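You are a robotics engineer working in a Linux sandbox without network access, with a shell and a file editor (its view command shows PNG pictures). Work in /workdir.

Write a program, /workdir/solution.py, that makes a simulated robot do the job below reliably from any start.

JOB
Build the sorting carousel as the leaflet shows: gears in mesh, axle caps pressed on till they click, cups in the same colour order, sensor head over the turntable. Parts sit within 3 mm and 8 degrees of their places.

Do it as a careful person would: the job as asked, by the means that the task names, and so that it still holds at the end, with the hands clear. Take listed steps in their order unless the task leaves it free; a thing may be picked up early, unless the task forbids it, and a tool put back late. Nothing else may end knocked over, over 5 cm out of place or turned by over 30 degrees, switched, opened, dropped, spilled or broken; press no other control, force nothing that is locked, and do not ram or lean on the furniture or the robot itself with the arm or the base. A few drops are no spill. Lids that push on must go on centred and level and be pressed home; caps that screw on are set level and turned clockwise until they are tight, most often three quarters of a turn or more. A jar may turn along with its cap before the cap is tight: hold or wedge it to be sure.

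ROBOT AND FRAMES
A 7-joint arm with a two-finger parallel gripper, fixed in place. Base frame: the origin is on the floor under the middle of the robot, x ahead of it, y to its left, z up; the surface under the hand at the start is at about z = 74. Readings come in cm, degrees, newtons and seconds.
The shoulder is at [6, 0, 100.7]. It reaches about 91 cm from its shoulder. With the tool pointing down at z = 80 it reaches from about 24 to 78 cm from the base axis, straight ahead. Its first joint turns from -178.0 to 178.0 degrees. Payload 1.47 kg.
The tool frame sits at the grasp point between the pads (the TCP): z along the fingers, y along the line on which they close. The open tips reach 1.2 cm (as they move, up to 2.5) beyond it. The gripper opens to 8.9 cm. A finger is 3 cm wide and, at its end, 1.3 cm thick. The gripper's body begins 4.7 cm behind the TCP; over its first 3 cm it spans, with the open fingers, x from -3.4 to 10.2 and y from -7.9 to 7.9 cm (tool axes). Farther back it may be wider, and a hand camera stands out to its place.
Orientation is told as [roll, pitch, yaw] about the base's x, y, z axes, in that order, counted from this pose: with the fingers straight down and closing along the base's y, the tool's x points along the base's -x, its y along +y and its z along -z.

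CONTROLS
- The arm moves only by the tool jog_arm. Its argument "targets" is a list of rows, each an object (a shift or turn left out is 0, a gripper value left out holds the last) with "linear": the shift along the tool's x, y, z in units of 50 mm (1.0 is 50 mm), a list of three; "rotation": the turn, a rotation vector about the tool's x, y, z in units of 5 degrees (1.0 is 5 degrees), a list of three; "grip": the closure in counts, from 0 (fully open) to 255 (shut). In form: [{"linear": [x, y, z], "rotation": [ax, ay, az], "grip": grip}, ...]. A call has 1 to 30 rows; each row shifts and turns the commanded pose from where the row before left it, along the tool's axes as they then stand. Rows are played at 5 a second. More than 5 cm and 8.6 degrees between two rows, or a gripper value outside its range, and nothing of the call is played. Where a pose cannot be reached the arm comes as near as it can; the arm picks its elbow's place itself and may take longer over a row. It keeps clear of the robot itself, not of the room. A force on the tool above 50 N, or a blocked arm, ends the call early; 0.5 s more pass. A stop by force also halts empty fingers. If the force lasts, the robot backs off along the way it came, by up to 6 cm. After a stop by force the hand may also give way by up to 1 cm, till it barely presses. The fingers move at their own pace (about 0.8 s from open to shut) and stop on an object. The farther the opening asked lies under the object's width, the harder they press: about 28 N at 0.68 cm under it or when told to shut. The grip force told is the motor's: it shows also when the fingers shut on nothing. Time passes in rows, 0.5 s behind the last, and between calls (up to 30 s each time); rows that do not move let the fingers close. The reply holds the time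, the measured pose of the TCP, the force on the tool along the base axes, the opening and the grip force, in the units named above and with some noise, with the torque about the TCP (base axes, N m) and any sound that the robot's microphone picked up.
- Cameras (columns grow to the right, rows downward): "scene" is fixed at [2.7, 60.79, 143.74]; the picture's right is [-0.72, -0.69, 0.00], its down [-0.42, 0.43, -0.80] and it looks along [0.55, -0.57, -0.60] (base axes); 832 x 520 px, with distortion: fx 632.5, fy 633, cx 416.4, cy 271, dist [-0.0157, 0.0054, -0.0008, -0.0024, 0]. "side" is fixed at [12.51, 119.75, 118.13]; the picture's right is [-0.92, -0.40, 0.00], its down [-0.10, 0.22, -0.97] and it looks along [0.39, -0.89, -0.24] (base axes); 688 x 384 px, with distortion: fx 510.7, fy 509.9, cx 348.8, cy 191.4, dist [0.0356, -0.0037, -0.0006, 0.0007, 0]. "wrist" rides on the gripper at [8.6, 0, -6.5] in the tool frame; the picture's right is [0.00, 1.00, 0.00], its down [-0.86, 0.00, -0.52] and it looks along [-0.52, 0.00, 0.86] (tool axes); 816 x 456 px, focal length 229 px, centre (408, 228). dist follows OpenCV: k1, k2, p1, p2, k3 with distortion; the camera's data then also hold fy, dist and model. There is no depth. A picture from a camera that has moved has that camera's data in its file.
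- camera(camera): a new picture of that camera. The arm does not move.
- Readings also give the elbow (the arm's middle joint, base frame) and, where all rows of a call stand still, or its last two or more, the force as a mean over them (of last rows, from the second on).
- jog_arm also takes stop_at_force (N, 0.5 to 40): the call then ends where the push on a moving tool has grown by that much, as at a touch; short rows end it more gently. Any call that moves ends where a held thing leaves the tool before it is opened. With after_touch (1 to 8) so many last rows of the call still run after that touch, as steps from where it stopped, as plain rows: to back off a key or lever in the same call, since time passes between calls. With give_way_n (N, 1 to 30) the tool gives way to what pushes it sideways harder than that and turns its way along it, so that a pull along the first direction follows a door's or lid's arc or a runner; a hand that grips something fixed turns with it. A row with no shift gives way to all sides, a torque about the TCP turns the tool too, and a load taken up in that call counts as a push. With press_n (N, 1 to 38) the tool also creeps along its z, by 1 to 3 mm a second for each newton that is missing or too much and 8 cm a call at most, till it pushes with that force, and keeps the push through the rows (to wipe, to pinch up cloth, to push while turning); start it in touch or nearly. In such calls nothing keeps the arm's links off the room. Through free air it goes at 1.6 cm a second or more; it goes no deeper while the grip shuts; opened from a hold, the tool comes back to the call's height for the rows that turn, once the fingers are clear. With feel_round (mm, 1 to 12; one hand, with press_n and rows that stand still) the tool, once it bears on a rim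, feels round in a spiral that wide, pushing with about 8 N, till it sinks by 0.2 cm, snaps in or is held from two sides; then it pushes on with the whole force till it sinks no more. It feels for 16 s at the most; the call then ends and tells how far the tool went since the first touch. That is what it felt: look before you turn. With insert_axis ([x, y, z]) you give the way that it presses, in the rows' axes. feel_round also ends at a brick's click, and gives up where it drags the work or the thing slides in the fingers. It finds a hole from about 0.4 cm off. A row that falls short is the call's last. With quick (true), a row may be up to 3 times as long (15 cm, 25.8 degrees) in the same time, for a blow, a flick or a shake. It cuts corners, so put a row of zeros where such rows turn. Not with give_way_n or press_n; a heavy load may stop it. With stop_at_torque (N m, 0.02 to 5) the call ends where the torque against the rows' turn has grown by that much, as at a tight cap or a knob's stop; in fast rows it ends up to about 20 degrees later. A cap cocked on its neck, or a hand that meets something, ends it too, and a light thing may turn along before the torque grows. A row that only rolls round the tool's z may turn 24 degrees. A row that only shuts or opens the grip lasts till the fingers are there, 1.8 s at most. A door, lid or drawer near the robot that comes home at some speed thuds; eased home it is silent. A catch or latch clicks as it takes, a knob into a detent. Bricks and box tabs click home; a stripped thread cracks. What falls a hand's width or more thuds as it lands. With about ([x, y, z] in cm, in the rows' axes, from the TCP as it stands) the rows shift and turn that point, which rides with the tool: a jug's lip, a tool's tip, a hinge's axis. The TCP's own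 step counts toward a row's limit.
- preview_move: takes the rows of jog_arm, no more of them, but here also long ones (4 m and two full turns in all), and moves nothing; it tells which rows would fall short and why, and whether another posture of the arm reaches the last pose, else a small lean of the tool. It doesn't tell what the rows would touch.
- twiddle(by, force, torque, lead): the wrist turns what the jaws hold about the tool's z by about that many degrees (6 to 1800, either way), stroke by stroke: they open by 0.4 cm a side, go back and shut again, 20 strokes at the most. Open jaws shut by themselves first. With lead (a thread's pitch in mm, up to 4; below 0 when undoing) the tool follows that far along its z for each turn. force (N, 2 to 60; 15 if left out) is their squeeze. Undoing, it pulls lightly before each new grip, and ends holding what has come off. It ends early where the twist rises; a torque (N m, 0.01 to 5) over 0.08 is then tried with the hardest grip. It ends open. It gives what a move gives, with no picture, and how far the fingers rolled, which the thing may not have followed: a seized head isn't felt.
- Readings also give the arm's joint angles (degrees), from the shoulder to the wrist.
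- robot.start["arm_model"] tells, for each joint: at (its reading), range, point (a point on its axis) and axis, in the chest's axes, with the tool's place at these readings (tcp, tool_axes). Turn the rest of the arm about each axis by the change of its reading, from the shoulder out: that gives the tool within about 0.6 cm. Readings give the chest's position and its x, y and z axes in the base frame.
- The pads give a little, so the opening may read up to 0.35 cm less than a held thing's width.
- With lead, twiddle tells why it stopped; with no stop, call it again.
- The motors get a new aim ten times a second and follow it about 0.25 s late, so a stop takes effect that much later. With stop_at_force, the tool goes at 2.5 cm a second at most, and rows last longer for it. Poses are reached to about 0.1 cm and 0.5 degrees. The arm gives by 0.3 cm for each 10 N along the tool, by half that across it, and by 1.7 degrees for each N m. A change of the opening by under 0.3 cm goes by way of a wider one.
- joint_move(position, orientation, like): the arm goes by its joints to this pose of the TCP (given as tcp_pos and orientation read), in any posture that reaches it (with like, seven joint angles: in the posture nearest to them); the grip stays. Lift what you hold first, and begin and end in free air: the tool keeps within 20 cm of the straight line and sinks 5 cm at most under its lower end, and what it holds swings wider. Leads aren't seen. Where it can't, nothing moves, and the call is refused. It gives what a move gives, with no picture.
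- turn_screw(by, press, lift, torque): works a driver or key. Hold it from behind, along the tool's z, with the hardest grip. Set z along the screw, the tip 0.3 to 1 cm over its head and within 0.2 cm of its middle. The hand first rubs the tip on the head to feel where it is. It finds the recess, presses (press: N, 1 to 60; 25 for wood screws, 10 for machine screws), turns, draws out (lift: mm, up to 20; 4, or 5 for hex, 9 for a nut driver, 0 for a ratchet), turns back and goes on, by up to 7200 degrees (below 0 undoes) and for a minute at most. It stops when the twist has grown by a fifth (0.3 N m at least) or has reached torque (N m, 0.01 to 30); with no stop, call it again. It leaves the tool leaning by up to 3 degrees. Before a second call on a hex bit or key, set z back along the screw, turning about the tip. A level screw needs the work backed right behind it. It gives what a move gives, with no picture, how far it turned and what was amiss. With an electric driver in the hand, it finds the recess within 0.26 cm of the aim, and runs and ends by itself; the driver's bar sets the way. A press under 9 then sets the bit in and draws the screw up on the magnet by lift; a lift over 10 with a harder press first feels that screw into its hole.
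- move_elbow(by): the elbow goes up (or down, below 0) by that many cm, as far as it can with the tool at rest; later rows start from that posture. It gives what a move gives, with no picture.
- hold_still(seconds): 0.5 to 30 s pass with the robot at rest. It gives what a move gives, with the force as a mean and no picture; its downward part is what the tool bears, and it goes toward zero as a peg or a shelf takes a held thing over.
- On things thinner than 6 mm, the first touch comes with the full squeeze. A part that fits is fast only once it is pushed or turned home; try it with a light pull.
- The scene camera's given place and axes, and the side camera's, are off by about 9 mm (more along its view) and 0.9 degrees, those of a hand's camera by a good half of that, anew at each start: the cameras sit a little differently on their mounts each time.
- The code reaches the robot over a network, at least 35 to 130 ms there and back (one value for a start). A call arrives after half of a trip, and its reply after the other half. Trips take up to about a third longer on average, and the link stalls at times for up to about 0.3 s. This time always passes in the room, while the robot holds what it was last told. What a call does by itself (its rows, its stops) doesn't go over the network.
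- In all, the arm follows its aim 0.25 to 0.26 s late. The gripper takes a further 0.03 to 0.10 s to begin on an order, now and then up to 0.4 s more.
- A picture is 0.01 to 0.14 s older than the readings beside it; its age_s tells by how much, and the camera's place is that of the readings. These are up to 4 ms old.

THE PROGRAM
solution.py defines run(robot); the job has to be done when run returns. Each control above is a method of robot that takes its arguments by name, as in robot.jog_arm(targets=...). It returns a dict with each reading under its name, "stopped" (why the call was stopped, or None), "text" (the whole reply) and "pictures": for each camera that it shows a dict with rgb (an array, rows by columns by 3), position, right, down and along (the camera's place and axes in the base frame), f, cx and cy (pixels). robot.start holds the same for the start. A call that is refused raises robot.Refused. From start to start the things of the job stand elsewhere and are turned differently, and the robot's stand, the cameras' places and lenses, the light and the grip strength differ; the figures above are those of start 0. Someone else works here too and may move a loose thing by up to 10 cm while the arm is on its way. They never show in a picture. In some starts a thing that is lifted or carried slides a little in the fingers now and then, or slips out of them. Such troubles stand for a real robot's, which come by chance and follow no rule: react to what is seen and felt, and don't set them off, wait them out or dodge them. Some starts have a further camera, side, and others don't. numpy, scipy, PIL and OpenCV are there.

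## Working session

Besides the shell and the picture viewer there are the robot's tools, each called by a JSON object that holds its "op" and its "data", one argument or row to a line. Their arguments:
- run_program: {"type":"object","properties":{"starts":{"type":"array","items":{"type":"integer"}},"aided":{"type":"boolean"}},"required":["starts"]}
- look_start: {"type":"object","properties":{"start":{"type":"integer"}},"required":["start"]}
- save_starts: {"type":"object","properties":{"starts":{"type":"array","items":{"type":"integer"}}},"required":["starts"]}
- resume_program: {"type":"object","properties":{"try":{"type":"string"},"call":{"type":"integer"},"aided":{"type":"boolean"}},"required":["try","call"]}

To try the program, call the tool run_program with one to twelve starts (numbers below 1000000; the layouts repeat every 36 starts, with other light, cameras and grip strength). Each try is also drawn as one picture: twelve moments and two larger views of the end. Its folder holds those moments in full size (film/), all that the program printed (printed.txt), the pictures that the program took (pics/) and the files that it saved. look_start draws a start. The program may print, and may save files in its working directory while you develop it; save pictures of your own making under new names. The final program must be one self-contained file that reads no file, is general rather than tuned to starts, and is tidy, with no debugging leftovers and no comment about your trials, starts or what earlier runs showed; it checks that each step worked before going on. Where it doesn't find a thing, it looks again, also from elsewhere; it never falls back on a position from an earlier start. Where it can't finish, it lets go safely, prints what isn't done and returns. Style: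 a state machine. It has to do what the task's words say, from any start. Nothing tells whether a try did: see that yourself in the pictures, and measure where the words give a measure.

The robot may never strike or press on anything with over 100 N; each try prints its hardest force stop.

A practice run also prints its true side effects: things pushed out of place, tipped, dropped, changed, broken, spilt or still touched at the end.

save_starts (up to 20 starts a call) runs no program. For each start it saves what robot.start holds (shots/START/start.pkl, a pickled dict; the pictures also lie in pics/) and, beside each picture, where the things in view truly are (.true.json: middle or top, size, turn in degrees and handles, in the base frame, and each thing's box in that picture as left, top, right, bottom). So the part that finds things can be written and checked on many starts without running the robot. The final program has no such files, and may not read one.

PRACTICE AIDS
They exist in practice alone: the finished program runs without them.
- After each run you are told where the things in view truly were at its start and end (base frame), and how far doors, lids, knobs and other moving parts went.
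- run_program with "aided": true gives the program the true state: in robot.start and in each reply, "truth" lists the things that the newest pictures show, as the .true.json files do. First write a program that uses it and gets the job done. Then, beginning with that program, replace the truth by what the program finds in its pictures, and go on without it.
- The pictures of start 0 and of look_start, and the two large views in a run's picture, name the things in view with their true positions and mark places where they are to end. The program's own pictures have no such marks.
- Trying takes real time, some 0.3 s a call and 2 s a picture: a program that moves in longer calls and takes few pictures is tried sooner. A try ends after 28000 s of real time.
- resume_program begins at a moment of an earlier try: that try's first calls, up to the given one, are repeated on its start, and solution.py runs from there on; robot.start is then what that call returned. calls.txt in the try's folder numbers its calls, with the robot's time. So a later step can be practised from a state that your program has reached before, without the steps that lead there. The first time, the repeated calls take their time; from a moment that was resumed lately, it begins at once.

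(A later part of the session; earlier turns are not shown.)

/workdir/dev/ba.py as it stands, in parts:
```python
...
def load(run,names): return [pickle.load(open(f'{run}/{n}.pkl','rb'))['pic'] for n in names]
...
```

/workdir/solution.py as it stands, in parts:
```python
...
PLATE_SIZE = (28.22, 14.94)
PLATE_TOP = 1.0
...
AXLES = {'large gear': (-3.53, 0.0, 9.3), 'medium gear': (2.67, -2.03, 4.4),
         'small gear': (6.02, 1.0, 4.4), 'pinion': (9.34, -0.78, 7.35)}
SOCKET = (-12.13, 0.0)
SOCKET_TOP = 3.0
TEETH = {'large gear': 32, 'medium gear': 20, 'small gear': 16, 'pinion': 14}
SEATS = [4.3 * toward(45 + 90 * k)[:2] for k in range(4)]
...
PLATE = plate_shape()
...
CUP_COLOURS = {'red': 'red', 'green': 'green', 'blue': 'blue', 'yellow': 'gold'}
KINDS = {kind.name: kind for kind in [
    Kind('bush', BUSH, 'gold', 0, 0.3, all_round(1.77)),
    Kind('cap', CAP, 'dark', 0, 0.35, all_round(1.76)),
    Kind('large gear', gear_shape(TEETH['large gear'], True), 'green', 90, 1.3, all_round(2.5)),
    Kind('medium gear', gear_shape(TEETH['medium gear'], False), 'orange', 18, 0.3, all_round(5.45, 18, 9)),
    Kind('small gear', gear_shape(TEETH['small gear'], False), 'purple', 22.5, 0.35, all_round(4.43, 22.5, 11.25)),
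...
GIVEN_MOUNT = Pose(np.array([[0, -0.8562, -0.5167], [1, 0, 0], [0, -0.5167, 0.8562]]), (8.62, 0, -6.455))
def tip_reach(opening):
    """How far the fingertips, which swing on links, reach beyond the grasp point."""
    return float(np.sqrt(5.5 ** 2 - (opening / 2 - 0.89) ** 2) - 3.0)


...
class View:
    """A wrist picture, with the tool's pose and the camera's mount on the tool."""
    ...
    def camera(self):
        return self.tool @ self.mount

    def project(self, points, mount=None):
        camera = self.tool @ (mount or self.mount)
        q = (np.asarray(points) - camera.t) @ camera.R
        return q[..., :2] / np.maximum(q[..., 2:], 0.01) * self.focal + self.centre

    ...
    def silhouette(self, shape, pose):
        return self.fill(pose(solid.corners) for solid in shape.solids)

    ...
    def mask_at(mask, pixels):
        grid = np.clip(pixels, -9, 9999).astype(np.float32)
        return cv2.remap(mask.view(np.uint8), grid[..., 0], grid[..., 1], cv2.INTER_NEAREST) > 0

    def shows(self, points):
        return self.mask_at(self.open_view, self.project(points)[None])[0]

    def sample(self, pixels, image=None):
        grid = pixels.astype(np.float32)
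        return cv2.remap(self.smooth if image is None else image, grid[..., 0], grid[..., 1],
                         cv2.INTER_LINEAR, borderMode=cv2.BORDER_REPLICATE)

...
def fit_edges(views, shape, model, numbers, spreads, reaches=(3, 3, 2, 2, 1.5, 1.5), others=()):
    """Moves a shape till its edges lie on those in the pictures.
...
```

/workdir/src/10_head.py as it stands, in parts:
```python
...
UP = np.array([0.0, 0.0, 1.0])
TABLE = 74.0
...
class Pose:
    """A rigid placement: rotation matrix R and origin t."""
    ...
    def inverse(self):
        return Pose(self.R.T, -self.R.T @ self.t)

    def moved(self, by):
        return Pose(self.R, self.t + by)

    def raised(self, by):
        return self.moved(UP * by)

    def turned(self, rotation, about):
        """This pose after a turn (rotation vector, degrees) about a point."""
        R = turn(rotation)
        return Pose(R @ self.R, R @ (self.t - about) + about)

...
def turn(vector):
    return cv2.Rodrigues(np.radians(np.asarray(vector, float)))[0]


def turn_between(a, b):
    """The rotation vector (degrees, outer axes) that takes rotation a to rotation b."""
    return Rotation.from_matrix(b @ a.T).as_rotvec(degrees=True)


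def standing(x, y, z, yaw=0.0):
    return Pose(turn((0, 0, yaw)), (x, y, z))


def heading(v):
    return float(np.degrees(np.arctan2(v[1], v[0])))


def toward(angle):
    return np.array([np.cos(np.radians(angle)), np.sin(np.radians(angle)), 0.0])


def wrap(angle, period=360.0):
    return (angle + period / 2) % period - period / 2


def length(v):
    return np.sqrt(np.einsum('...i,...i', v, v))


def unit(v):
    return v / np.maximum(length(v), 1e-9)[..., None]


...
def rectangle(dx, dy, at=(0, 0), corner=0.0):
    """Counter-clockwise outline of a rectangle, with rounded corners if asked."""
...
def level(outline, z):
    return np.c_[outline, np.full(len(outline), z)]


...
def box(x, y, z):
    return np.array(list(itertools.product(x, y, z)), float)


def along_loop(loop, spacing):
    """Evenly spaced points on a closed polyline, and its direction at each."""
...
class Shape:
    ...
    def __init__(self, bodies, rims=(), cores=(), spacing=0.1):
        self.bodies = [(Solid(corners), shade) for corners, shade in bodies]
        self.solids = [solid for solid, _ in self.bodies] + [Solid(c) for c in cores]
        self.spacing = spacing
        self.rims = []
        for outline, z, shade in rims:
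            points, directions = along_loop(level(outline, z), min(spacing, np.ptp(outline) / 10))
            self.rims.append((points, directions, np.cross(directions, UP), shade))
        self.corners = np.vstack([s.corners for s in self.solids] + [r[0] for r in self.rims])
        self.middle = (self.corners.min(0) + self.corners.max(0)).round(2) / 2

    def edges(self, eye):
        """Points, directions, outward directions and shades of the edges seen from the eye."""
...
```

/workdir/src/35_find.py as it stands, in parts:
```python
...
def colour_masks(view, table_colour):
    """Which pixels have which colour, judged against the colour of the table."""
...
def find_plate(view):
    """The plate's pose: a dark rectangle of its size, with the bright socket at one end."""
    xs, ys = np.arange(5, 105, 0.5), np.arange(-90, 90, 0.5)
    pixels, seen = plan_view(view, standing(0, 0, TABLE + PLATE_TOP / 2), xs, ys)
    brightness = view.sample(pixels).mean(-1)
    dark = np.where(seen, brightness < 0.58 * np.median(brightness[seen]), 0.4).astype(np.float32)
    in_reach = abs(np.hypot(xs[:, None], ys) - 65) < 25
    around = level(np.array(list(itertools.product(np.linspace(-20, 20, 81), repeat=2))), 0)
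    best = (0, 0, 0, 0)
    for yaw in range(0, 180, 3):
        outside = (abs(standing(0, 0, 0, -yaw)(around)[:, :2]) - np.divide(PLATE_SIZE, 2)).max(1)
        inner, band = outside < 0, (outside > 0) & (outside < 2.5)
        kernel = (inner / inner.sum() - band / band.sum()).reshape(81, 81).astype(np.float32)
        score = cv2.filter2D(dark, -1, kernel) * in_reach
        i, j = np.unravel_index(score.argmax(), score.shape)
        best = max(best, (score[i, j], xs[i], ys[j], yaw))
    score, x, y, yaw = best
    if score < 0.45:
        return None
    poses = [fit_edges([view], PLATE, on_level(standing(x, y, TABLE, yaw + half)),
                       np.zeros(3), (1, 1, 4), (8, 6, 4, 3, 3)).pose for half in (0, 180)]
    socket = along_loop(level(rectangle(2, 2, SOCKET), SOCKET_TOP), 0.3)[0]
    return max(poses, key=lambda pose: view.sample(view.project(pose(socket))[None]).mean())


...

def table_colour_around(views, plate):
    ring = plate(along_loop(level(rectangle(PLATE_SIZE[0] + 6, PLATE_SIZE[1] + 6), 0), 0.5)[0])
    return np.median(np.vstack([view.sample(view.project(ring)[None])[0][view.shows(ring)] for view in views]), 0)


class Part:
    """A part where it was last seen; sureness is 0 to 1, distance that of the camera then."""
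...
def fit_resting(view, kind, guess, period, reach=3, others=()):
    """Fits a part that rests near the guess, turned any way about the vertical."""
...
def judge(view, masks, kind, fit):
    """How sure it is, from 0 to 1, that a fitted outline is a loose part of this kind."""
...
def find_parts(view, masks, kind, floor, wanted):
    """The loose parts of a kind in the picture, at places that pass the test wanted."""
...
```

View /workdir/tmp/a.png

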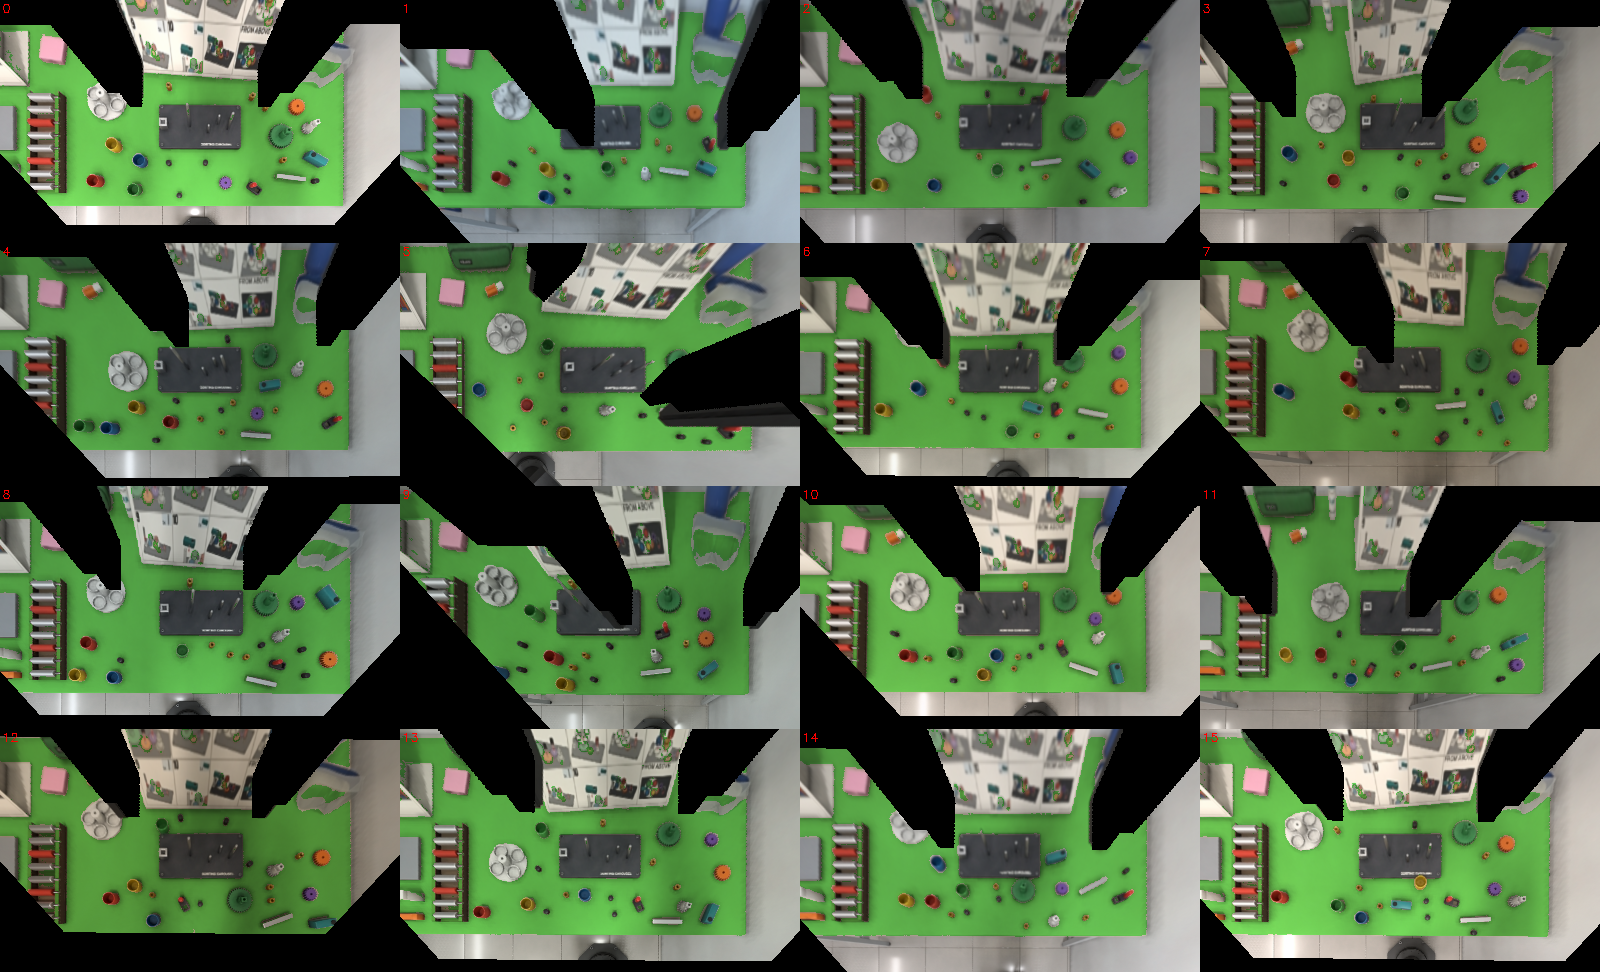

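```bash
cd /workdir && python - <<'E'
s=open('src/35_find.py').read()
s=s.replace('''    """The plate's pose: a dark rectangle of its size, with the bright socket at one end."""''','''    """The pose of a dark rectangle of the plate's size, which may yet be off by half a turn."""''')
a=s.index("    poses = [fit_edges([view], PLATE"); b=s.index("def table_colour_around")
s=s[:a]+'''    return standing(x, y, TABLE, yaw)


def calibrate(views, guess):
    """The fit of the plate, and the camera's mount, that explain all the views of the plate."""
    def brightness_of_socket(yaw):
        socket = standing(*guess.t, yaw)(along_loop(level(rectangle(2, 2, SOCKET), SOCKET_TOP), 0.3)[0])
        return np.mean([view.sample(view.project(socket)[None]).mean() for view in views])

    def model(n):
        return (standing(guess.t[0] + n[0], guess.t[1] + n[1], TABLE + n[2], yaw + n[3]),
                GIVEN_MOUNT @ Pose(turn(n[4:7]), n[7:10]))

    yaw = max(guess.yaw, guess.yaw + 180, key=brightness_of_socket)
    fit = fit_edges(views, PLATE, model, np.zeros(10), (2, 2, 0.005, 3, 1, 1, 1, 0.7, 0.7, 0.7),
                    (16, 12, 10, 8, 6, 4, 3, 2, 1.5, 1.5, 1.5))
    return fit, model(fit.numbers)[1]


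'''+s[b:]
open('src/35_find.py','w').write(s)
E
cat > src/40_arm.py <<'E'


# ---------------------------------------------------------------- the arm

SHOULDER = np.array([6.0, 0.0, 100.7])
UPPER_ARM, FOREARM, WRIST_OFFSET, HAND_LENGTH = 29.8, 35.1, 7.6, 24.7
FINGERS_DOWN = np.diag([-1.0, 1.0, -1.0])
WIDEST = 8.85


class Trouble(Exception):
    """A step did not go as it should."""


def pointing(position, axis, twist):
    """A tool pose; at twist 0 the camera is on the side away from the robot."""
    outward = heading(position - SHOULDER)
    swing = np.cross(-UP, axis)
    lean = turn(unit(swing) * np.degrees(np.arctan2(length(swing), -axis[2])))
    return Pose(lean @ np.c_[toward(outward), toward(outward - 90), -UP] @ turn((0, 0, twist)), position)


def twist_of(tool):
    return heading(pointing(tool.t, tool.R[:, 2], 0).R.T @ tool.R[:, 0])


def glide(start, end, step=4.0):
    """Tool poses, one for each row, that ease from start to end without winding up the wrist."""
    first, last = twist_of(start), twist_of(end)
    turning = (abs(last - first - heading(end.t - SHOULDER) + heading(start.t - SHOULDER))
               + 65 * length(end.R[:, 2] - start.R[:, 2]))
    need = max(length(end.t - start.t) / step, turning / 7)
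    while True:
        k = np.arange(int(need + 2.6))
        shares = np.minimum(np.minimum(k + 1, len(k) - k) / 2.5, 1).cumsum()
        poses = [pointing(start.t + f * (end.t - start.t), unit(start.R[:, 2] + f * (end.R[:, 2] - start.R[:, 2])),
                          first + f * (last - first)) for f in shares / shares[-1]]
        if all(length(turn_between(a.R, b.R)) < 8.3 for a, b in zip([start] + poses, poses)):
            return poses
        need += 2


def back_off(tool, rise):
    """The tool drawn back along its own axis till it is that much higher."""
    return tool.moved(tool.R[:, 2] * rise / tool.R[2, 2])


def penalty(value, easy, limit):
    """0 up to easy, 1 at the limit, and prohibitive beyond it."""
    share = max(0.0, (value - easy) / (limit - easy))
    return share ** 2 if share <= 1 else 10 * share


def strain(tool):
    """A cost for nearness to the ends of the arm's reach and of its wrist joints."""
    axis = tool.R[:, 2]
    wrist = flange = tool.t - HAND_LENGTH * axis
    for _ in range(3):
        span, ahead = length(wrist - SHOULDER), unit(wrist - SHOULDER)
        along = (UPPER_ARM ** 2 - FOREARM ** 2 + span ** 2) / (2 * span)
        elbow = SHOULDER + along * ahead + np.sqrt(max(UPPER_ARM ** 2 - along ** 2, 0)) * unit(UP - ahead[2] * ahead)
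        forearm = unit(wrist - elbow)
        outward = unit(forearm - (forearm @ axis) * axis)
        wrist = flange - WRIST_OFFSET * outward
    span, bend = length(wrist - SHOULDER), np.degrees(np.arccos(forearm @ axis))
    roll = max(abs(heading(outward @ tool.R)), abs(twist_of(tool)))
    return penalty(span, 60, 64) + penalty(-span, -24, -16) + penalty(-bend, -25, -8) + penalty(roll, 110, 155)


def hand_boxes(opening):
    """Low and high corners of boxes round finger, link, palm, camera and wrist (the half with y > 0)."""
    tip, y = tip_reach(opening), opening / 2
    boxes = np.array([(-1.5, y, tip - 5, 1.5, y + 1.3, tip), (-1.9, y, tip - 7, 1.9, y + 3.6, tip - 3.3),
                      (-3.5, -5.5, -15, 3.5, 5.5, -4.7), (0, -4.6, -12, 10.3, 4.6, -4.7), (-5, -5, -30, 5, 5, -15)])
    return boxes[:, :3], boxes[:, 3:]


def hand_corners(opening):
    return np.vstack([box((a[0], b[0]), (-b[1], b[1]), (a[2], b[2])) for a, b in zip(*hand_boxes(opening))])


def clearance(tool, opening, points):
    """The distance from the hand to the nearest of the points; below 0 if one is inside it."""
    if not len(points):
        return np.inf
    own = tool.R.T @ (points - tool.t).T
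    own[1] = abs(own[1])
    low, high = hand_boxes(opening)
    outside = np.maximum(low[..., None] - own, own - high[..., None])
    return (np.sqrt((np.maximum(outside, 0) ** 2).sum(1)) + np.minimum(outside.max(1), 0)).min()


class Arm:
    """The robot's controls in terms of poses. aim is the commanded pose, pose the measured one."""

    def __init__(self, robot):
        self.robot, self.mount, self.grip = robot, GIVEN_MOUNT, 0
        self.read(robot.start)
        self.aim = self.pose
        self.camera_offset = self.pose.t - self.tool_in(robot.start['pictures']['wrist']).t

    def read(self, reply):
        attitude = Rotation.from_euler('xyz', reply['orientation'], degrees=True).as_matrix()
        self.pose = Pose(attitude @ FINGERS_DOWN, reply['tcp_pos'])
        self.opening, self.force = reply['opening'], np.array(reply['contact_force'])
        self.stopped, self.joints = reply['stopped'], reply['joint angles']
        self.clicked = 'click' in reply['text'].lower()

    @staticmethod
    def tool_in(picture):
        axes = Rotation.from_matrix(np.c_[picture['right'], picture['down'], picture['along']])
        return Pose(axes.as_matrix(), picture['position']) @ GIVEN_MOUNT.inverse()

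    def view_of(self, picture):
        return View(picture, self.tool_in(picture).moved(self.camera_offset), self.opening, self.mount)

    def look(self):
        return self.view_of(self.robot.camera(camera='wrist')['pictures']['wrist'])

    def play(self, poses, **options):
        """Plays one row for each pose. Tells whether all of them were played."""
        for first in range(0, len(poses), 30):
            rows = []
            for pose in poses[first:first + 30]:
                rows.append({'linear': ((pose.t - self.aim.t) @ self.aim.R / 5).round(5).tolist(),
                             'rotation': (turn_between(self.aim.R, pose.R) @ self.aim.R / 5).round(5).tolist(),
                             'grip': self.grip})
                self.aim = pose
            self.read(self.robot.jog_arm(targets=rows, **options))
            astray = length(self.pose.t - self.aim.t) > 0.6 or length(turn_between(self.pose.R, self.aim.R)) > 2
            if self.stopped or astray or 'press_n' in options:
                self.aim = self.pose
                return False
        return True

    def follow(self, poses):
        """Goes through free air and comes to rest."""
        if not self.play(poses + poses[-1:]):
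            raise Trouble(f'the arm did not get there ({self.stopped})')

    def move(self, goal, step=4.0):
        self.follow(glide(self.aim, goal, step))

    def creep(self, goal, force, step=0.3):
        """Goes slowly, and only till something pushes back. Tells whether it got there."""
        return self.play(glide(self.aim, goal, step), stop_at_force=force)

    def press(self, force, rows=3, **options):
        """Pushes straight down with a steady force."""
        self.play([self.aim] * rows, press_n=force, insert_axis=(-self.aim.R[2]).round(4).tolist(), **options)

    def ask_opening(self, opening):
        """The fingers go to this opening during the next move."""
        self.grip = int(np.interp(opening, (0, 0.81, 1.88, 3.69, 5.4, 7.21, WIDEST), (255, 230, 200, 150, 100, 50, 0)))

    def set_opening(self, opening):
        self.ask_opening(opening)
        self.play([self.aim])

    def unwind(self):
        """Brings the arm to its plain posture, elbow up and camera outward, with the tool in place."""
        outward = heading(self.pose.t - SHOULDER)
        self.read(self.robot.joint_move(position=self.pose.t.tolist(), orientation=[0, 0, wrap(outward + 180)],
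                                        like=[outward, 0, 0, 100, 0, 80, 0]))
        self.aim = self.pose

    def tidy_elbow(self):
        if abs(self.joints[2]) > 25:
            self.read(self.robot.move_elbow(by=8))
            self.aim = self.pose
E
cat > src/50_world.py <<'E'


# ---------------------------------------------------------------- what is where

def columns(tops, spacing=1.5):
    """Points that stand for upright things, given points on their tops."""
    return np.vstack([tops[tops[:, 2] - drop > TABLE] - drop * UP for drop in np.arange(0, 30, spacing)])


def bulk(shape, pose):
    """Points on the outside of a thing."""
    tops = [pose(rim[0]) for rim in shape.rims]
    for solid in shape.solids:
        corners = pose(solid.corners)
        outline = cv2.convexHull(corners[:, :2].astype(np.float32))[:, 0]
        tops.append(along_loop(level(outline, corners[:, 2].max()), 0.25)[0])
    tops = np.vstack(tops)
    return columns(tops[np.unique((tops / 0.3).round(), axis=0, return_index=True)[1]])


class World:
    """The plate, the parts on and around it, and a map of the bare table."""

    XS, YS = np.arange(-70, 70.0), np.arange(-45, 45.0)

    def __init__(self, plate, table_colour):
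        self.plate, self.table_colour = plate, table_colour
        self.floor = plate.t[2]
        self.loose, self.built = [], {}
        self.cells = plate(level(np.array(list(itertools.product(self.XS, self.YS))), 0))
        self.bare = self.off_plate(self.cells) < 1.5
        self.seen = self.bare.copy()

    def off_plate(self, points):
        return (abs(self.plate.inverse()(points)[..., :2]) - np.divide(PLATE_SIZE, 2)).max(-1)

    def assembly(self):
        return [(PLATE, self.plate)] + [(part.kind.shape, part.pose) for part in self.built.values()]

    def note(self, view, kinds):
        """Takes from a picture where the table is bare and where loose parts of these kinds lie."""
        masks = colour_masks(view, self.table_colour)
        self.seen |= view.shows(self.cells)
        self.bare |= view.mask_at(masks['table'], view.project(self.cells)[None])[0]
        self.loose = [part for part in self.loose if not self.is_gone(part, view, masks)]
        for kind in kinds:
            for part in find_parts(view, masks, kind, self.floor, lambda place: self.is_news(kind, place, view)):
                self.add(part)
        return masks

    @staticmethod
    def is_gone(part, view, masks):
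        inside = (view.silhouette(part.kind.shape, part.pose) > 0) & view.open_view
        return view.shows(part.middle[None])[0] and inside.sum() > 40 and masks['table'][inside].mean() > 0.6

    def is_news(self, kind, place, view):
        x, y, _ = self.plate.inverse()(place)
        distance = length(place - view.camera.t)
        known = any(length((part.middle - place)[:2]) < 0.8 and part.sureness > 0.7 and part.distance < 1.4 * distance
                    for part in self.loose)
        return abs(x) < 60 and -40 < y < 28 and distance < 50 and self.off_plate(place) > 0 and not known

    def add(self, part):
        """Remembers a part, unless something surer is known to be in its place."""
        rivals = [old for old in self.loose
                  if length((old.middle - part.middle)[:2]) < max(1.4, old.kind.shape.inner, part.kind.shape.inner)]
        if all(part.sureness + 0.15 * (old.kind is part.kind) > old.sureness for old in rivals):
            self.loose = [old for old in self.loose if old not in rivals] + [part]
            if part.sureness > 0.6:
                self.bare |= cKDTree(bulk(part.kind.shape, part.pose)[:, :2]).query(self.cells[:, :2])[0] < 1.7

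    def obstacles(self, but=None):
        """Points on the plate and on the parts."""
        things = self.assembly() + [(part.kind.shape, part.pose) for part in self.loose if part is not but]
        return np.vstack([bulk(shape, pose) for shape, pose in things])

    def surroundings(self):
        """Points on the unknown things that border the bare table.

        They count as tall, except behind the plate, where the leaflet leans back. The table's
        near edge has only air beyond it.
        """
        bare, seen = (cells.reshape(len(self.XS), -1) for cells in (self.bare, self.seen))
        near_edge = self.YS[np.argmax(bare.sum(0) > 25)]
        taken = cv2.morphologyEx((~bare & seen & (self.YS > near_edge + 2)).view(np.uint8), cv2.MORPH_OPEN, np.ones((2, 2)))
        depth = cv2.distanceTransform(taken, cv2.DIST_L2, 3)
        behind = (self.YS > PLATE_SIZE[1] / 2 + 2) & (abs(self.XS) < 25)[:, None]
        heights = np.where(behind, np.minimum(1.8 * depth + 1, 25), 25 * (depth < 2.5)) * taken
        heights[::2, ::2] = heights[1::2, 1::2] = 0
        return columns((self.cells + heights.reshape(-1, 1) * UP)[heights.ravel() > 0], 3.0)

    @property
    def ceiling(self):
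        """A height above everything on the plate."""
        return max(pose(shape.corners)[:, 2].max() for shape, pose in self.assembly()) + 1.3
E
python - <<'E'
s=open('/workdir/src/10_head.py').read()
s=s.replace('''self.corners.max(0)).round(2) / 2
''','''self.corners.max(0)).round(2) / 2
        self.inner = np.ptp(self.corners[:, :2], axis=0).min() / 2
''')
open('/workdir/src/10_head.py','w').write(s)
E
cat > src/60_plan.py <<'E'


# ---------------------------------------------------------------- the leaflet's steps

GEAR_LEVEL = 2.4
SQUARE_LEVEL = 5.2
CAP_DEPTH = 1.0
TURNTABLE_FLOOR = 0.45
HEAD_DEPTH = 1.5
MAST_LENGTH = 10.2


class Step:
    """A part to be put in its place.

    seats(world): the poses that are right for it; entry: how far above them it meets its guide;
    slack: how far above them it may be let go, to slide down its axle by itself.
    """

    def __init__(self, name, kind, seats, entry, slack=0.0):
        self.name, self.kind, self.seats, self.entry, self.slack = name, KINDS[kind], seats, entry, slack


def on_plate(at, z, yaws):
    return lambda world: [world.plate @ standing(at[0], at[1], z, yaw) for yaw in yaws]


def in_mesh(name, driver):
    """The seats at which a gear's teeth stand in the gaps of its driver."""
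    def seats(world):
        line = heading(np.subtract(AXLES[name], AXLES[driver]))
        pitch = KINDS[name].pitch
        phase = (line + world.plate.yaw - world.built[driver].pose.yaw) / KINDS[driver].pitch
        yaws = line + 180 + (phase - 0.5 + np.arange(TEETH[name])) * pitch
        if name == 'pinion':
            yaws = yaws[abs(wrap(yaws, 90)) < 8]
        return on_plate(AXLES[name], GEAR_LEVEL, yaws)(world)
    return seats


def on_square(gear, only_toward=None):
    """The seats on a gear's square; only the one that points nearest to a plate direction, if given."""
    def seats(world):
        yaws = world.built[gear].pose.yaw - world.plate.yaw + np.arange(0, 360, 90)
        if only_toward is not None:
            yaws = [min(yaws, key=lambda yaw: abs(wrap(yaw - only_toward)))]
        return on_plate(AXLES[gear], SQUARE_LEVEL, yaws)(world)
    return seats


def on_turntable(number):
    def seats(world):
        turntable = world.built['turntable'].pose
        return [turntable @ standing(*SEATS[number], TURNTABLE_FLOOR, yaw) for yaw in ANY_YAW]
    return seats


def on_axle(name, kind, axle, z, seats, slack):
    return Step(name, kind, seats, AXLES[axle][2] - z, slack)


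def bush_step(axle):
    return on_axle(f'bush for the {axle}', 'bush', axle, PLATE_TOP, on_plate(AXLES[axle], PLATE_TOP, ANY_YAW), 2.0)


def gear_step(name, driver=None):
    seats = in_mesh(name, driver) if driver else on_plate(AXLES[name], GEAR_LEVEL, range(0, 360, 90))
    return on_axle(name, name, name, GEAR_LEVEL, seats, 0.75)


def cap_step(axle):
    z = AXLES[axle][2] - CAP_DEPTH
    return on_axle(f'cap for the {axle}', 'cap', axle, z, on_plate(AXLES[axle], z, ANY_YAW), 0)


ANY_YAW = range(0, 360, 15)
STEPS = [
    *[bush_step(axle) for axle in AXLES],
    gear_step('large gear'), gear_step('medium gear', 'large gear'),
    gear_step('small gear', 'medium gear'), gear_step('pinion', 'small gear'),
    cap_step('medium gear'), cap_step('small gear'),
    on_axle('turntable', 'turntable', 'large gear', SQUARE_LEVEL, on_square('large gear'), 0),
    on_axle('crank', 'crank', 'pinion', SQUARE_LEVEL, on_square('pinion', only_toward=-90), 0),
    cap_step('large gear'), cap_step('pinion'),
    *[Step(f'{colour} cup', f'{colour} cup', on_turntable(k), 0.6) for k, colour in enumerate(CUP_COLOURS)],
    Step('mast', 'mast', on_plate(SOCKET, PLATE_TOP, range(0, 360, 90)), SOCKET_TOP - PLATE_TOP),
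    Step('sensor head', 'sensor head', on_plate(SOCKET, PLATE_TOP + MAST_LENGTH - HEAD_DEPTH, [0]), HEAD_DEPTH),
]


# ---------------------------------------------------------------- choosing a grasp

PICK_ROOM, RELEASE_ROOM = 1.4, 0.7


class Grasp:
    """The tool's pose in a part's own frame, and the part's width between the fingers."""

    def __init__(self, tool, width, cost):
        self.tool, self.width, self.cost = tool, width, cost


def grasps(kind, lying):
    """The ways to hold a part. A lying one is taken at a slant, so that the hand can stand it up."""
    for side, width, at in kind.grips:
        for lean in (-35, -45, -55) if lying else (0, 15, 25, 35):
            R = np.c_[toward(side), toward(side - 90), -UP] @ turn((0, lean, 0))
            behind = width / 2 - 0.2 if lying else min(1.5, 0.25 / np.tan(np.radians(lean) + 1e-6))
            rear_corner = np.array([*at, kind.hold]) - behind * toward(side)
            yield Grasp(Pose(R, rear_corner - R @ (-1.5, 0, tip_reach(width))), width,
                        abs(lean + 45) / 50 if lying else lean / 25 + width / 20)


class Planner:
    """Weighs tool poses by reach and by the room around the hand."""

    def __init__(self, world, but=None):
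        self.world, self.known = world, {}
        self.obstacles, self.surroundings = world.obstacles(but), world.surroundings()

    def cost(self, tool, opening):
        key = (*tool.t.round(2), *tool.R.round(2).ravel(), opening)
        if key not in self.known:
            cost = max(strain(tool), strain(back_off(tool, 6)))
            if cost < 40:
                near = self.obstacles[length(self.obstacles - tool.t) < 15]
                cost += 3 * penalty(-clearance(tool, opening, near), -0.8, -0.15)
                cost += 0.5 * penalty(-clearance(tool, opening, self.surroundings), -4, -0.5)
            self.known[key] = cost
        return self.known[key]

    def placing(self, step, seats, grasp):
        """The best (cost, seat, height above it to let go at) for a part in this grasp."""
        drops = [drop for drop in (0, 0.4, 0.75, 1.3, 2.0) if drop <= step.slack]
        best = (np.inf, None, 0)
        for drop in drops:
            for seat in seats if 1.5 * drop < best[0] else ():
                cost = 1.5 * drop + self.cost(seat.raised(drop) @ grasp.tool, grasp.width + RELEASE_ROOM)
                if cost < best[0]:
                    best = (cost, seat, drop)
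        return best

    def picking(self, step, part, now):
        """The best (cost, pose of the part, grasp) for taking a part to its seat."""
        lying = abs(part.pose.R[2, 2]) < 0.7
        options = []
        for pose in same_poses(part):
            for grasp in grasps(part.kind, lying):
                tool = pose @ grasp.tool
                if abs(tool.R[2, 1]) < 0.1 and tool.R[2, 2] < -0.3:
                    turning = abs(twist_of(tool) - twist_of(now))
                    options.append((grasp.cost + turning / 400 + self.cost(tool, grasp.width + PICK_ROOM), pose, grasp))
        best, seats = (np.inf, None, None), step.seats(self.world)
        for cost, pose, grasp in sorted(options, key=lambda option: option[0]):
            if cost < best[0]:
                cost += self.placing(step, seats, grasp)[0]
                if cost < best[0]:
                    best = (cost, pose, grasp)
        return best


def same_poses(part):
    """The part's pose and, for one that is the same at both ends, its pose end for end."""
    if part.kind.name != 'mast':
        return [part.pose]
    return [part.pose, part.pose.turned((0, 0, 180), part.middle)]
E
cat > src/70_job.py <<'E'


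# ---------------------------------------------------------------- the job, as a state machine

class Builder:
    """Each state is a method that does one thing, checks it and returns the next state."""

    def __init__(self, robot):
        self.arm = Arm(robot)
        self.world = None
        self.step = self.part = self.grasp = self.seat = None
        self.drop = 0.0

    # ------------------------------------------------------------ getting about

    def lowest(self, tool):
        """The height of the lowest point of the hand and of what it holds."""
        points = hand_corners(min(self.arm.opening, 2.0))
        if self.grasp and self.arm.grip == 255:
            points = np.vstack([points, self.grasp.tool.inverse()(self.step.kind.shape.corners)])
        return tool(points)[:, 2].min()

    def aloft(self, tool):
        """This tool pose, raised if need be to pass over everything."""
        return tool.raised(max(0, self.world.ceiling - self.lowest(tool)))

    def travel(self, goal):
        """Goes up, across and down. The hand turns nearer to the plate if it lacks room on the way."""
        start, end = self.aloft(self.arm.aim), self.aloft(goal)
        walls = self.world.surroundings()

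        def room(poses):
            return min(clearance(pose, WIDEST / 2, walls) for pose in poses)

        across = glide(start, end)
        if room(across) < min(2.5, room([start, end]) - 0.3):
            middle = self.world.plate((0, -5, 0))
            vias = [pointing(np.r_[middle[:2], pose.t[2]], pose.R[:, 2], twist_of(pose)) for pose in (start, end)]
            across = max(across, glide(start, vias[0]) + glide(*vias) + glide(vias[1], end), key=room)
        up = glide(self.arm.aim, start) if start.t[2] > self.arm.aim.t[2] + 0.05 else []
        down = glide(end, goal) if end.t[2] > goal.t[2] + 0.05 else []
        self.arm.follow(up + [self.aloft(pose) for pose in across] + down)

    def kinds_left(self):
        return list({step.kind: None for step in STEPS if step.name not in self.world.built})

    # ------------------------------------------------------------ getting to know the place

    def calibrate(self):
        arm = self.arm
        guess = find_plate(arm.view_of(arm.robot.start['pictures']['wrist']))
        arm.unwind()
        outward = toward(heading(guess.t - SHOULDER))
        views = []
        for twist, lean, height in ((0, 30, 17), (130, 0, 15), (60, 10, 19), (-60, 10, 19), (-130, 0, 15)):
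            arm.move(pointing(guess.t - 3 * outward + height * UP, unit(outward * np.tan(np.radians(lean)) - UP), twist))
            views.append(arm.look())
        fit, arm.mount = calibrate(views, guess)
        self.world = World(fit.pose, table_colour_around(views, fit.pose))
        self.calibration = fit
        for view in views:
            self.world.note(view, ())
        return self.survey

    def survey(self):
        world = self.world
        self.arm.ask_opening(WIDEST)
        for x, y, lean in ((0, -16, 0), (-28, -16, 0), (-28, -2, 30), (0, -2, 30), (28, -2, 30), (28, -16, 0)):
            place = world.plate((x, y, 0))
            outward = toward(heading(place - SHOULDER))
            distance = np.clip((place - SHOULDER) @ outward, 50 if lean else 36, 68)
            position = SHOULDER * (1, 1, 0) + distance * outward + (TABLE + 19) * UP
            self.arm.move(pointing(position, unit(outward * np.tan(np.radians(lean)) - UP), 0))
            world.note(self.arm.look(), self.kinds_left())
        return self.next_step

    # ------------------------------------------------------------ one part

    def next_step(self):
        self.step = next((step for step in STEPS if step.name not in self.world.built), None)
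        self.grasp = None
        return self.choose if self.step else None

    def choose(self):
        parts = [part for part in self.world.loose if part.kind is self.step.kind]
        if not parts:
            return self.survey
        self.part = max(parts, key=lambda part: min(part.sureness, 0.75) - length(part.middle - self.world.plate.t) / 500)
        return self.approach

    def plan_pick(self):
        self.cost, pose, self.grasp = Planner(self.world, self.part).picking(self.step, self.part, self.arm.aim)
        self.part.pose = pose
        return pose @ self.grasp.tool

    def over(self, tool):
        """The pose from which to look at a part, and to go down to it."""
        return back_off(tool, self.world.floor + 5.2 - tool(hand_corners(2.0))[:, 2].min())

    def approach(self):
        """Goes over the part and measures it closely."""
        arm, world, part = self.arm, self.world, self.part
        arm.tidy_elbow()
        tool = self.plan_pick()
        arm.ask_opening(self.grasp.width + PICK_ROOM)
        self.travel(self.over(tool))
        view = arm.look()
        masks = world.note(view, self.kinds_left())
        part = self.part = min((other for other in world.loose if other.kind is part.kind), default=None,
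                               key=lambda other: length(other.middle - part.middle))
        if not part:
            return self.choose
        fit = fit_resting(view, part.kind, part.pose, 180 if part.kind.name == 'mast' else part.kind.period,
                          others=world.assembly())
        part.pose, part.sureness = fit.pose, judge(view, masks, part.kind, fit)
        if part.sureness < 0.5:
            world.loose.remove(part)
            return self.choose
        over = self.over(self.plan_pick())
        if length(over.t - arm.aim.t) > 1.5 or length(turn_between(over.R, arm.aim.R)) > 25:
            return self.approach
        return self.pick

    def pick(self):
        arm, part = self.arm, self.part
        tool = part.pose @ self.grasp.tool
        arm.ask_opening(self.grasp.width + PICK_ROOM)
        arm.move(back_off(tool, 3.9), 1.5)
        if not arm.creep(tool, 8, 0.5):
            raise Trouble('the fingers met something')
        arm.set_opening(0)
        if abs(arm.opening + 0.15 - self.grasp.width) > 0.35:
            raise Trouble('nothing of the right width is between the fingers')
        self.grasp.tool = part.pose.inverse() @ tool.moved((arm.pose.t - tool.t) @ tool.R * (1, 0, 1) @ tool.R.T)
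        self.world.loose.remove(part)
        return self.carry

    def carry(self):
        arm, step = self.arm, self.step
        self.cost, self.seat, self.drop = Planner(self.world).placing(step, step.seats(self.world), self.grasp)
        self.travel(self.aloft(self.seat @ self.grasp.tool))
        view = arm.look()
        held = self.grasp.tool.inverse()
        pivot = np.array([0, 0, tip_reach(self.grasp.width) - 0.5])

        def model(n):
            return view.tool @ (held @ Pose(turn((0, 0, n[4])))).turned((0, n[3], 0), pivot).moved(n[:3]), None

        self.in_hand = fit_edges([view], step.kind.shape, model, np.zeros(5), (0.05, 0.05, 0.05, 1, 2 if step.kind.pitch else 0.01))
        return self.insert

    def gap(self):
        """How far the held part is above its seat."""
        return (self.arm.pose @ self.grasp.tool.inverse()).t[2] - self.seat.t[2]

    def insert(self):
        arm, step = self.arm, self.step
        tool = self.seat @ self.grasp.tool
        arm.move(tool.raised(step.entry + 0.6), 2.0)
        arm.creep(tool.raised(self.drop - 0.2), 7)
        for _ in range(2):
            if self.gap() < self.drop + 0.2:
                break
            arm.press(12, feel_round=4)
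        if step.kind.name == 'cap':
            arm.press(30, 10)
        if self.gap() > self.drop + 0.5:
            raise Trouble('the part does not go home')
        return self.release

    def release(self):
        arm = self.arm
        arm.set_opening(self.grasp.width + RELEASE_ROOM)
        clear = back_off(arm.aim, max(self.world.ceiling, self.seat(self.step.kind.shape.corners)[:, 2].max() + 1.3) - self.lowest(arm.aim))
        arm.move(clear, 2.5)
        return self.check

    def check(self):
        step, world = self.step, self.world
        self.arm.set_opening(WIDEST)
        view = self.arm.look()
        seat = self.seat

        def model(n):
            return seat.turned((0, 0, n[3]), seat.t).moved(n[:3]), None

        fit = fit_edges([view], step.kind.shape, model, np.zeros(4), (0.02, 0.02, 0.5, 5 if step.kind.period else 0.01),
                        others=world.assembly())
        self.checked = fit
        pose = seat.turned((0, 0, fit.numbers[3]), seat.t)
        if step.name == 'turntable':
            pose = standing(*pose.t, world.plate.yaw + wrap(pose.yaw - world.plate.yaw, 90))
        world.built[step.name] = Part(step.kind, pose)
        return self.next_step


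def run(robot):
    state = Builder(robot).calibrate
    while state:
        state = state()
E
cat > dev/harness.py <<'E'


# ================= development harness =================
import glob as _glob, json as _json, os as _os, pickle as _pickle, time as _time, traceback as _tb
np.set_printoptions(suppress=True, linewidth=200, precision=2)
_cfg = _json.load(open('/workdir/tmp/cfg.json'))
_logf = open('log.txt', 'w') if '/runs/' in _os.getcwd() else None


def _log(*a):
    print(*a, file=_logf, flush=True)


class _Spy:
    def __init__(self, robot, n=0):
        self.r, self.start, self.Refused, self.n, self.last = robot, robot.start, robot.Refused, n, robot.start
        self.b = None

    def __getattr__(self, name):
        def call(**k):
            t = _time.time()
            r = getattr(self.r, name)(**k)
            self.n += 1
            if name == 'camera':
                pic = r['pictures'][k['camera']]
                a = self.b.arm
                v = a.view_of(pic)
                _pickle.dump(dict(pic=pic, tool=(v.tool.R, v.tool.t), opening=a.opening, mount=(a.mount.R, a.mount.t), truth=r.get('truth')), open(f'v{self.n:03d}.pkl', 'wb'))
                _log(f'    #{self.n} camera off', v.tool.t - a.pose.t, f'{_time.time() - t:.1f}s')
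            else:
                self.last = r
                extra = [l for l in r['text'].split('\n') if l.split(':')[0] not in ('time_s', 'tcp_pos', 'orientation', 'contact_force', 'wrist_torque', 'opening', 'finger_force', 'joint angles', 'elbow', 'chest position', 'chest axes', "joints allow a turn about the tool's z of")]
                opts = {a: b for a, b in k.items() if a not in ('targets', 'insert_axis', 'like', 'position')}
                _log(f'    #{self.n} {name[:4]}', len(k.get('targets', ())), opts or '', 't', r['time_s'], r['tcp_pos'], 'err', np.array(r['tcp_pos']) - self.b.arm.aim.t, 'F', r['contact_force'], 'o', r['opening'], 'j37', r['joint angles'][2], r['joint angles'][6], f'{_time.time() - t:.1f}s', ' | '.join(extra))
            return r
        return call


def _dump(b, state, spy):
    robot, b.arm.robot = b.arm.robot, None
    step, b.step = b.step, b.step and b.step.name

    class P(_pickle.Pickler):
        def persistent_id(self, o):
            if isinstance(o, Kind):
                return ('kind', o.name)
            if isinstance(o, (Pose, Part, Grasp, World, Arm, Fit)):
                return ('obj', type(o).__name__, id(o), o.__dict__)
    with open(f's{spy.n:03d}.pkl', 'wb') as f:
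        P(f).dump((b.__dict__, state, spy.n))
    b.arm.robot, b.step = robot, step


def _load(path, robot):
    objs = {}

    class U(_pickle.Unpickler):
        def persistent_load(self, p):
            if p[0] == 'kind':
                return KINDS[p[1]]
            if p[2] not in objs:
                objs[p[2]] = globals()[p[1]].__new__(globals()[p[1]])
                objs[p[2]].__dict__.update(p[3])
            return objs[p[2]]
    d, state, n = U(open(path, 'rb')).load()
    b = Builder.__new__(Builder)
    b.__dict__.update(d)
    b.step = next((s for s in STEPS if s.name == b.step), None)
    b.arm.robot = robot
    return b, state, n


def _report(b, name):
    try:
        w = b.world
        if name == 'calibrate':
            return f'match {b.calibration.match:.2f} {b.calibration.numbers} plate {w.plate.t} {w.plate.yaw:.2f}'
        if name == 'survey':
            return '; '.join(f'{p.kind.name} {p.middle[:2].round(1)} {p.sureness:.2f}' for p in w.loose)
        if name == 'approach':
            t = b.part.pose @ b.grasp.tool
            return f'{b.part.middle} yaw {b.part.pose.yaw:.1f} sure {b.part.sureness:.2f} cost {b.cost:.2f} lean {np.degrees(np.arccos(-t.R[2, 2] * .99999)):.0f} twist {twist_of(t):.0f}'
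        if name == 'carry':
            return f'cost {b.cost:.2f} drop {b.drop} twist {twist_of(b.seat @ b.grasp.tool):.0f} inhand {b.in_hand.match:.2f} n={b.in_hand.count} {b.in_hand.numbers}'
        if name == 'insert':
            return f'gap {b.gap():.2f}'
        if name == 'check':
            return f'match {b.checked.match:.2f} n={b.checked.count} {b.checked.numbers}'
    except Exception as e:
        return repr(e)
    return ''


def run(robot):
    spy = _Spy(robot)
    if robot.start.get('time_s') != 0:
        b, name, spy.n = _load(_cfg['resume'], spy)
        name = _cfg.get('state') or name
    else:
        b, name = Builder(spy), 'calibrate'
    spy.b = b
    t0 = _time.time()
    try:
        while name:
            if name == 'choose' and b.step.name == _cfg.get('stop'):
                break
            t = _time.process_time()
            nxt = b.advance(getattr(b, name)) if hasattr(b, 'advance') else getattr(b, name)()
            _log(f'{name} [{b.step and b.step.name}] ->{spy.n} cpu {_time.process_time() - t:.1f}', _report(b, name))
            name = nxt and nxt.__name__
            _dump(b, name, spy)
    except Exception:
        _log(_tb.format_exc())
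        print(_tb.format_exc()[-600:])
    print('real', round(_time.time() - t0), 'calls', spy.n)
E
cat > dev/build.sh <<'E'
#!/bin/bash
# build.sh [cfg-json] : with a config, the development harness is appended
cd /workdir; cat src/*.py > solution.py
if [ -n "$1" ]; then echo "$1" > tmp/cfg.json; cat dev/harness.py >> solution.py; fi
python -m pyflakes solution.py 2>/dev/null | grep -v "redefinition of unused 'run'"; python -c "import solution"
E
dev/build.sh '{"stop":"turntable"}'
```

```text
(no output)
```

{"op": "run_program", "data": {
  "starts": [0]
}}

```text
start 0: the program ran to its end; ended at 223 s after 100 calls; force stops 0; side effects: none; picture: runs/008_start0/film.png
truly, at the start (base frame, cm): large gear middle [63.1, -28.8, 75.9], turned -1.0 degrees; medium gear middle [73.4, -34.4, 74.5], turned -95.0 degrees; small gear middle [46.6, -9.2, 74.5], turned -72.0 degrees; pinion middle [65.9, -38.2, 75.9], turned -69.0 degrees; brass bush middle [54.5, -29.3, 74.7], turned 117.0 degrees; brass bush middle [79.8, 10.4, 74.7], turned 117.0 degrees; brass bush middle [72.9, -23.3, 74.7], turned 71.0 degrees; brass bush middle [76.6, -18.4, 74.7], turned -8.0 degrees; turntable middle [75.2, 31.9, 75.5], turned -71.0 degrees; red sorting cup middle [47.0, 35.0, 75.2], turned 2.0 degrees; green sorting cup middle [44.1, 21.8, 75.2], turned 76.0 degrees; blue sorting cup middle [53.8, 19.9, 75.2], turned -96.0 degrees; yellow sorting cup middle [59.1, 28.8, 75.2], turned 43.0 degrees; crank handle middle [44.7, -19.2, 75.8], turned 55.0 degrees; square mast middle [48.4, -31.9, 74.7], turned -7.0 degrees; sensor head middle [54.8, -40.2, 75.2], turned 61.0 degrees
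truly, at the end (base frame, cm): large gear middle [66.0, 3.2, 78.3], turned 4.0 degrees; medium gear middle [68.6, -38.4, 74.5], turned 14.0 degrees; small gear middle [46.6, -9.2, 74.5], turned -72.0 degrees; pinion middle [62.8, -38.9, 75.9], turned -108.0 degrees; brass bush middle [65.2, -9.7, 75.7], turned 147.0 degrees; brass bush middle [66.0, 3.2, 75.7], turned -165.0 degrees; brass bush middle [67.0, -6.4, 75.7], turned -63.0 degrees; brass bush middle [64.0, -3.0, 75.7], turned 57.0 degrees; turntable middle [75.2, 31.9, 75.5], turned -71.0 degrees; red sorting cup middle [47.0, 35.0, 75.2], turned 2.0 degrees; green sorting cup middle [44.1, 21.8, 75.2], turned 76.0 degrees; blue sorting cup middle [53.8, 19.9, 75.2], turned -96.0 degrees; yellow sorting cup middle [59.1, 28.8, 75.2], turned 43.0 degrees; crank handle middle [44.7, -19.2, 75.8], turned 55.0 degrees; square mast middle [48.4, -31.9, 74.7], turned -7.0 degrees; sensor head middle [54.8, -40.2, 75.2], turned 61.0 degrees
~~~~~~~~~~^^
  File "solution.py", line 1185, in carry
    self.travel(self.aloft(self.seat @ self.grasp.tool))
    ~~~~~~~~~~~^^^^^^^^^^^^^^^^^^^^^^^^^^^^^^^^^^^^^^^^^
  File "solution.py", line 1086, in travel
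    self.arm.follow(up + [self.aloft(pose) for pose in across] + down)
    ~~~~~~~~~~~~~~~^^^^^^^^^^^^^^^^^^^^^^^^^^^^^^^^^^^^^^^^^^^^^^^^^^^
  File "solution.py", line 752, in follow
    raise Trouble(f'the arm did not get there ({self.stopped})')
<run_path>.Trouble: the arm did not get there (stopped in row 6: the held thing left the tool; the commanded pose is now the measured one)

real 224 calls 100
```

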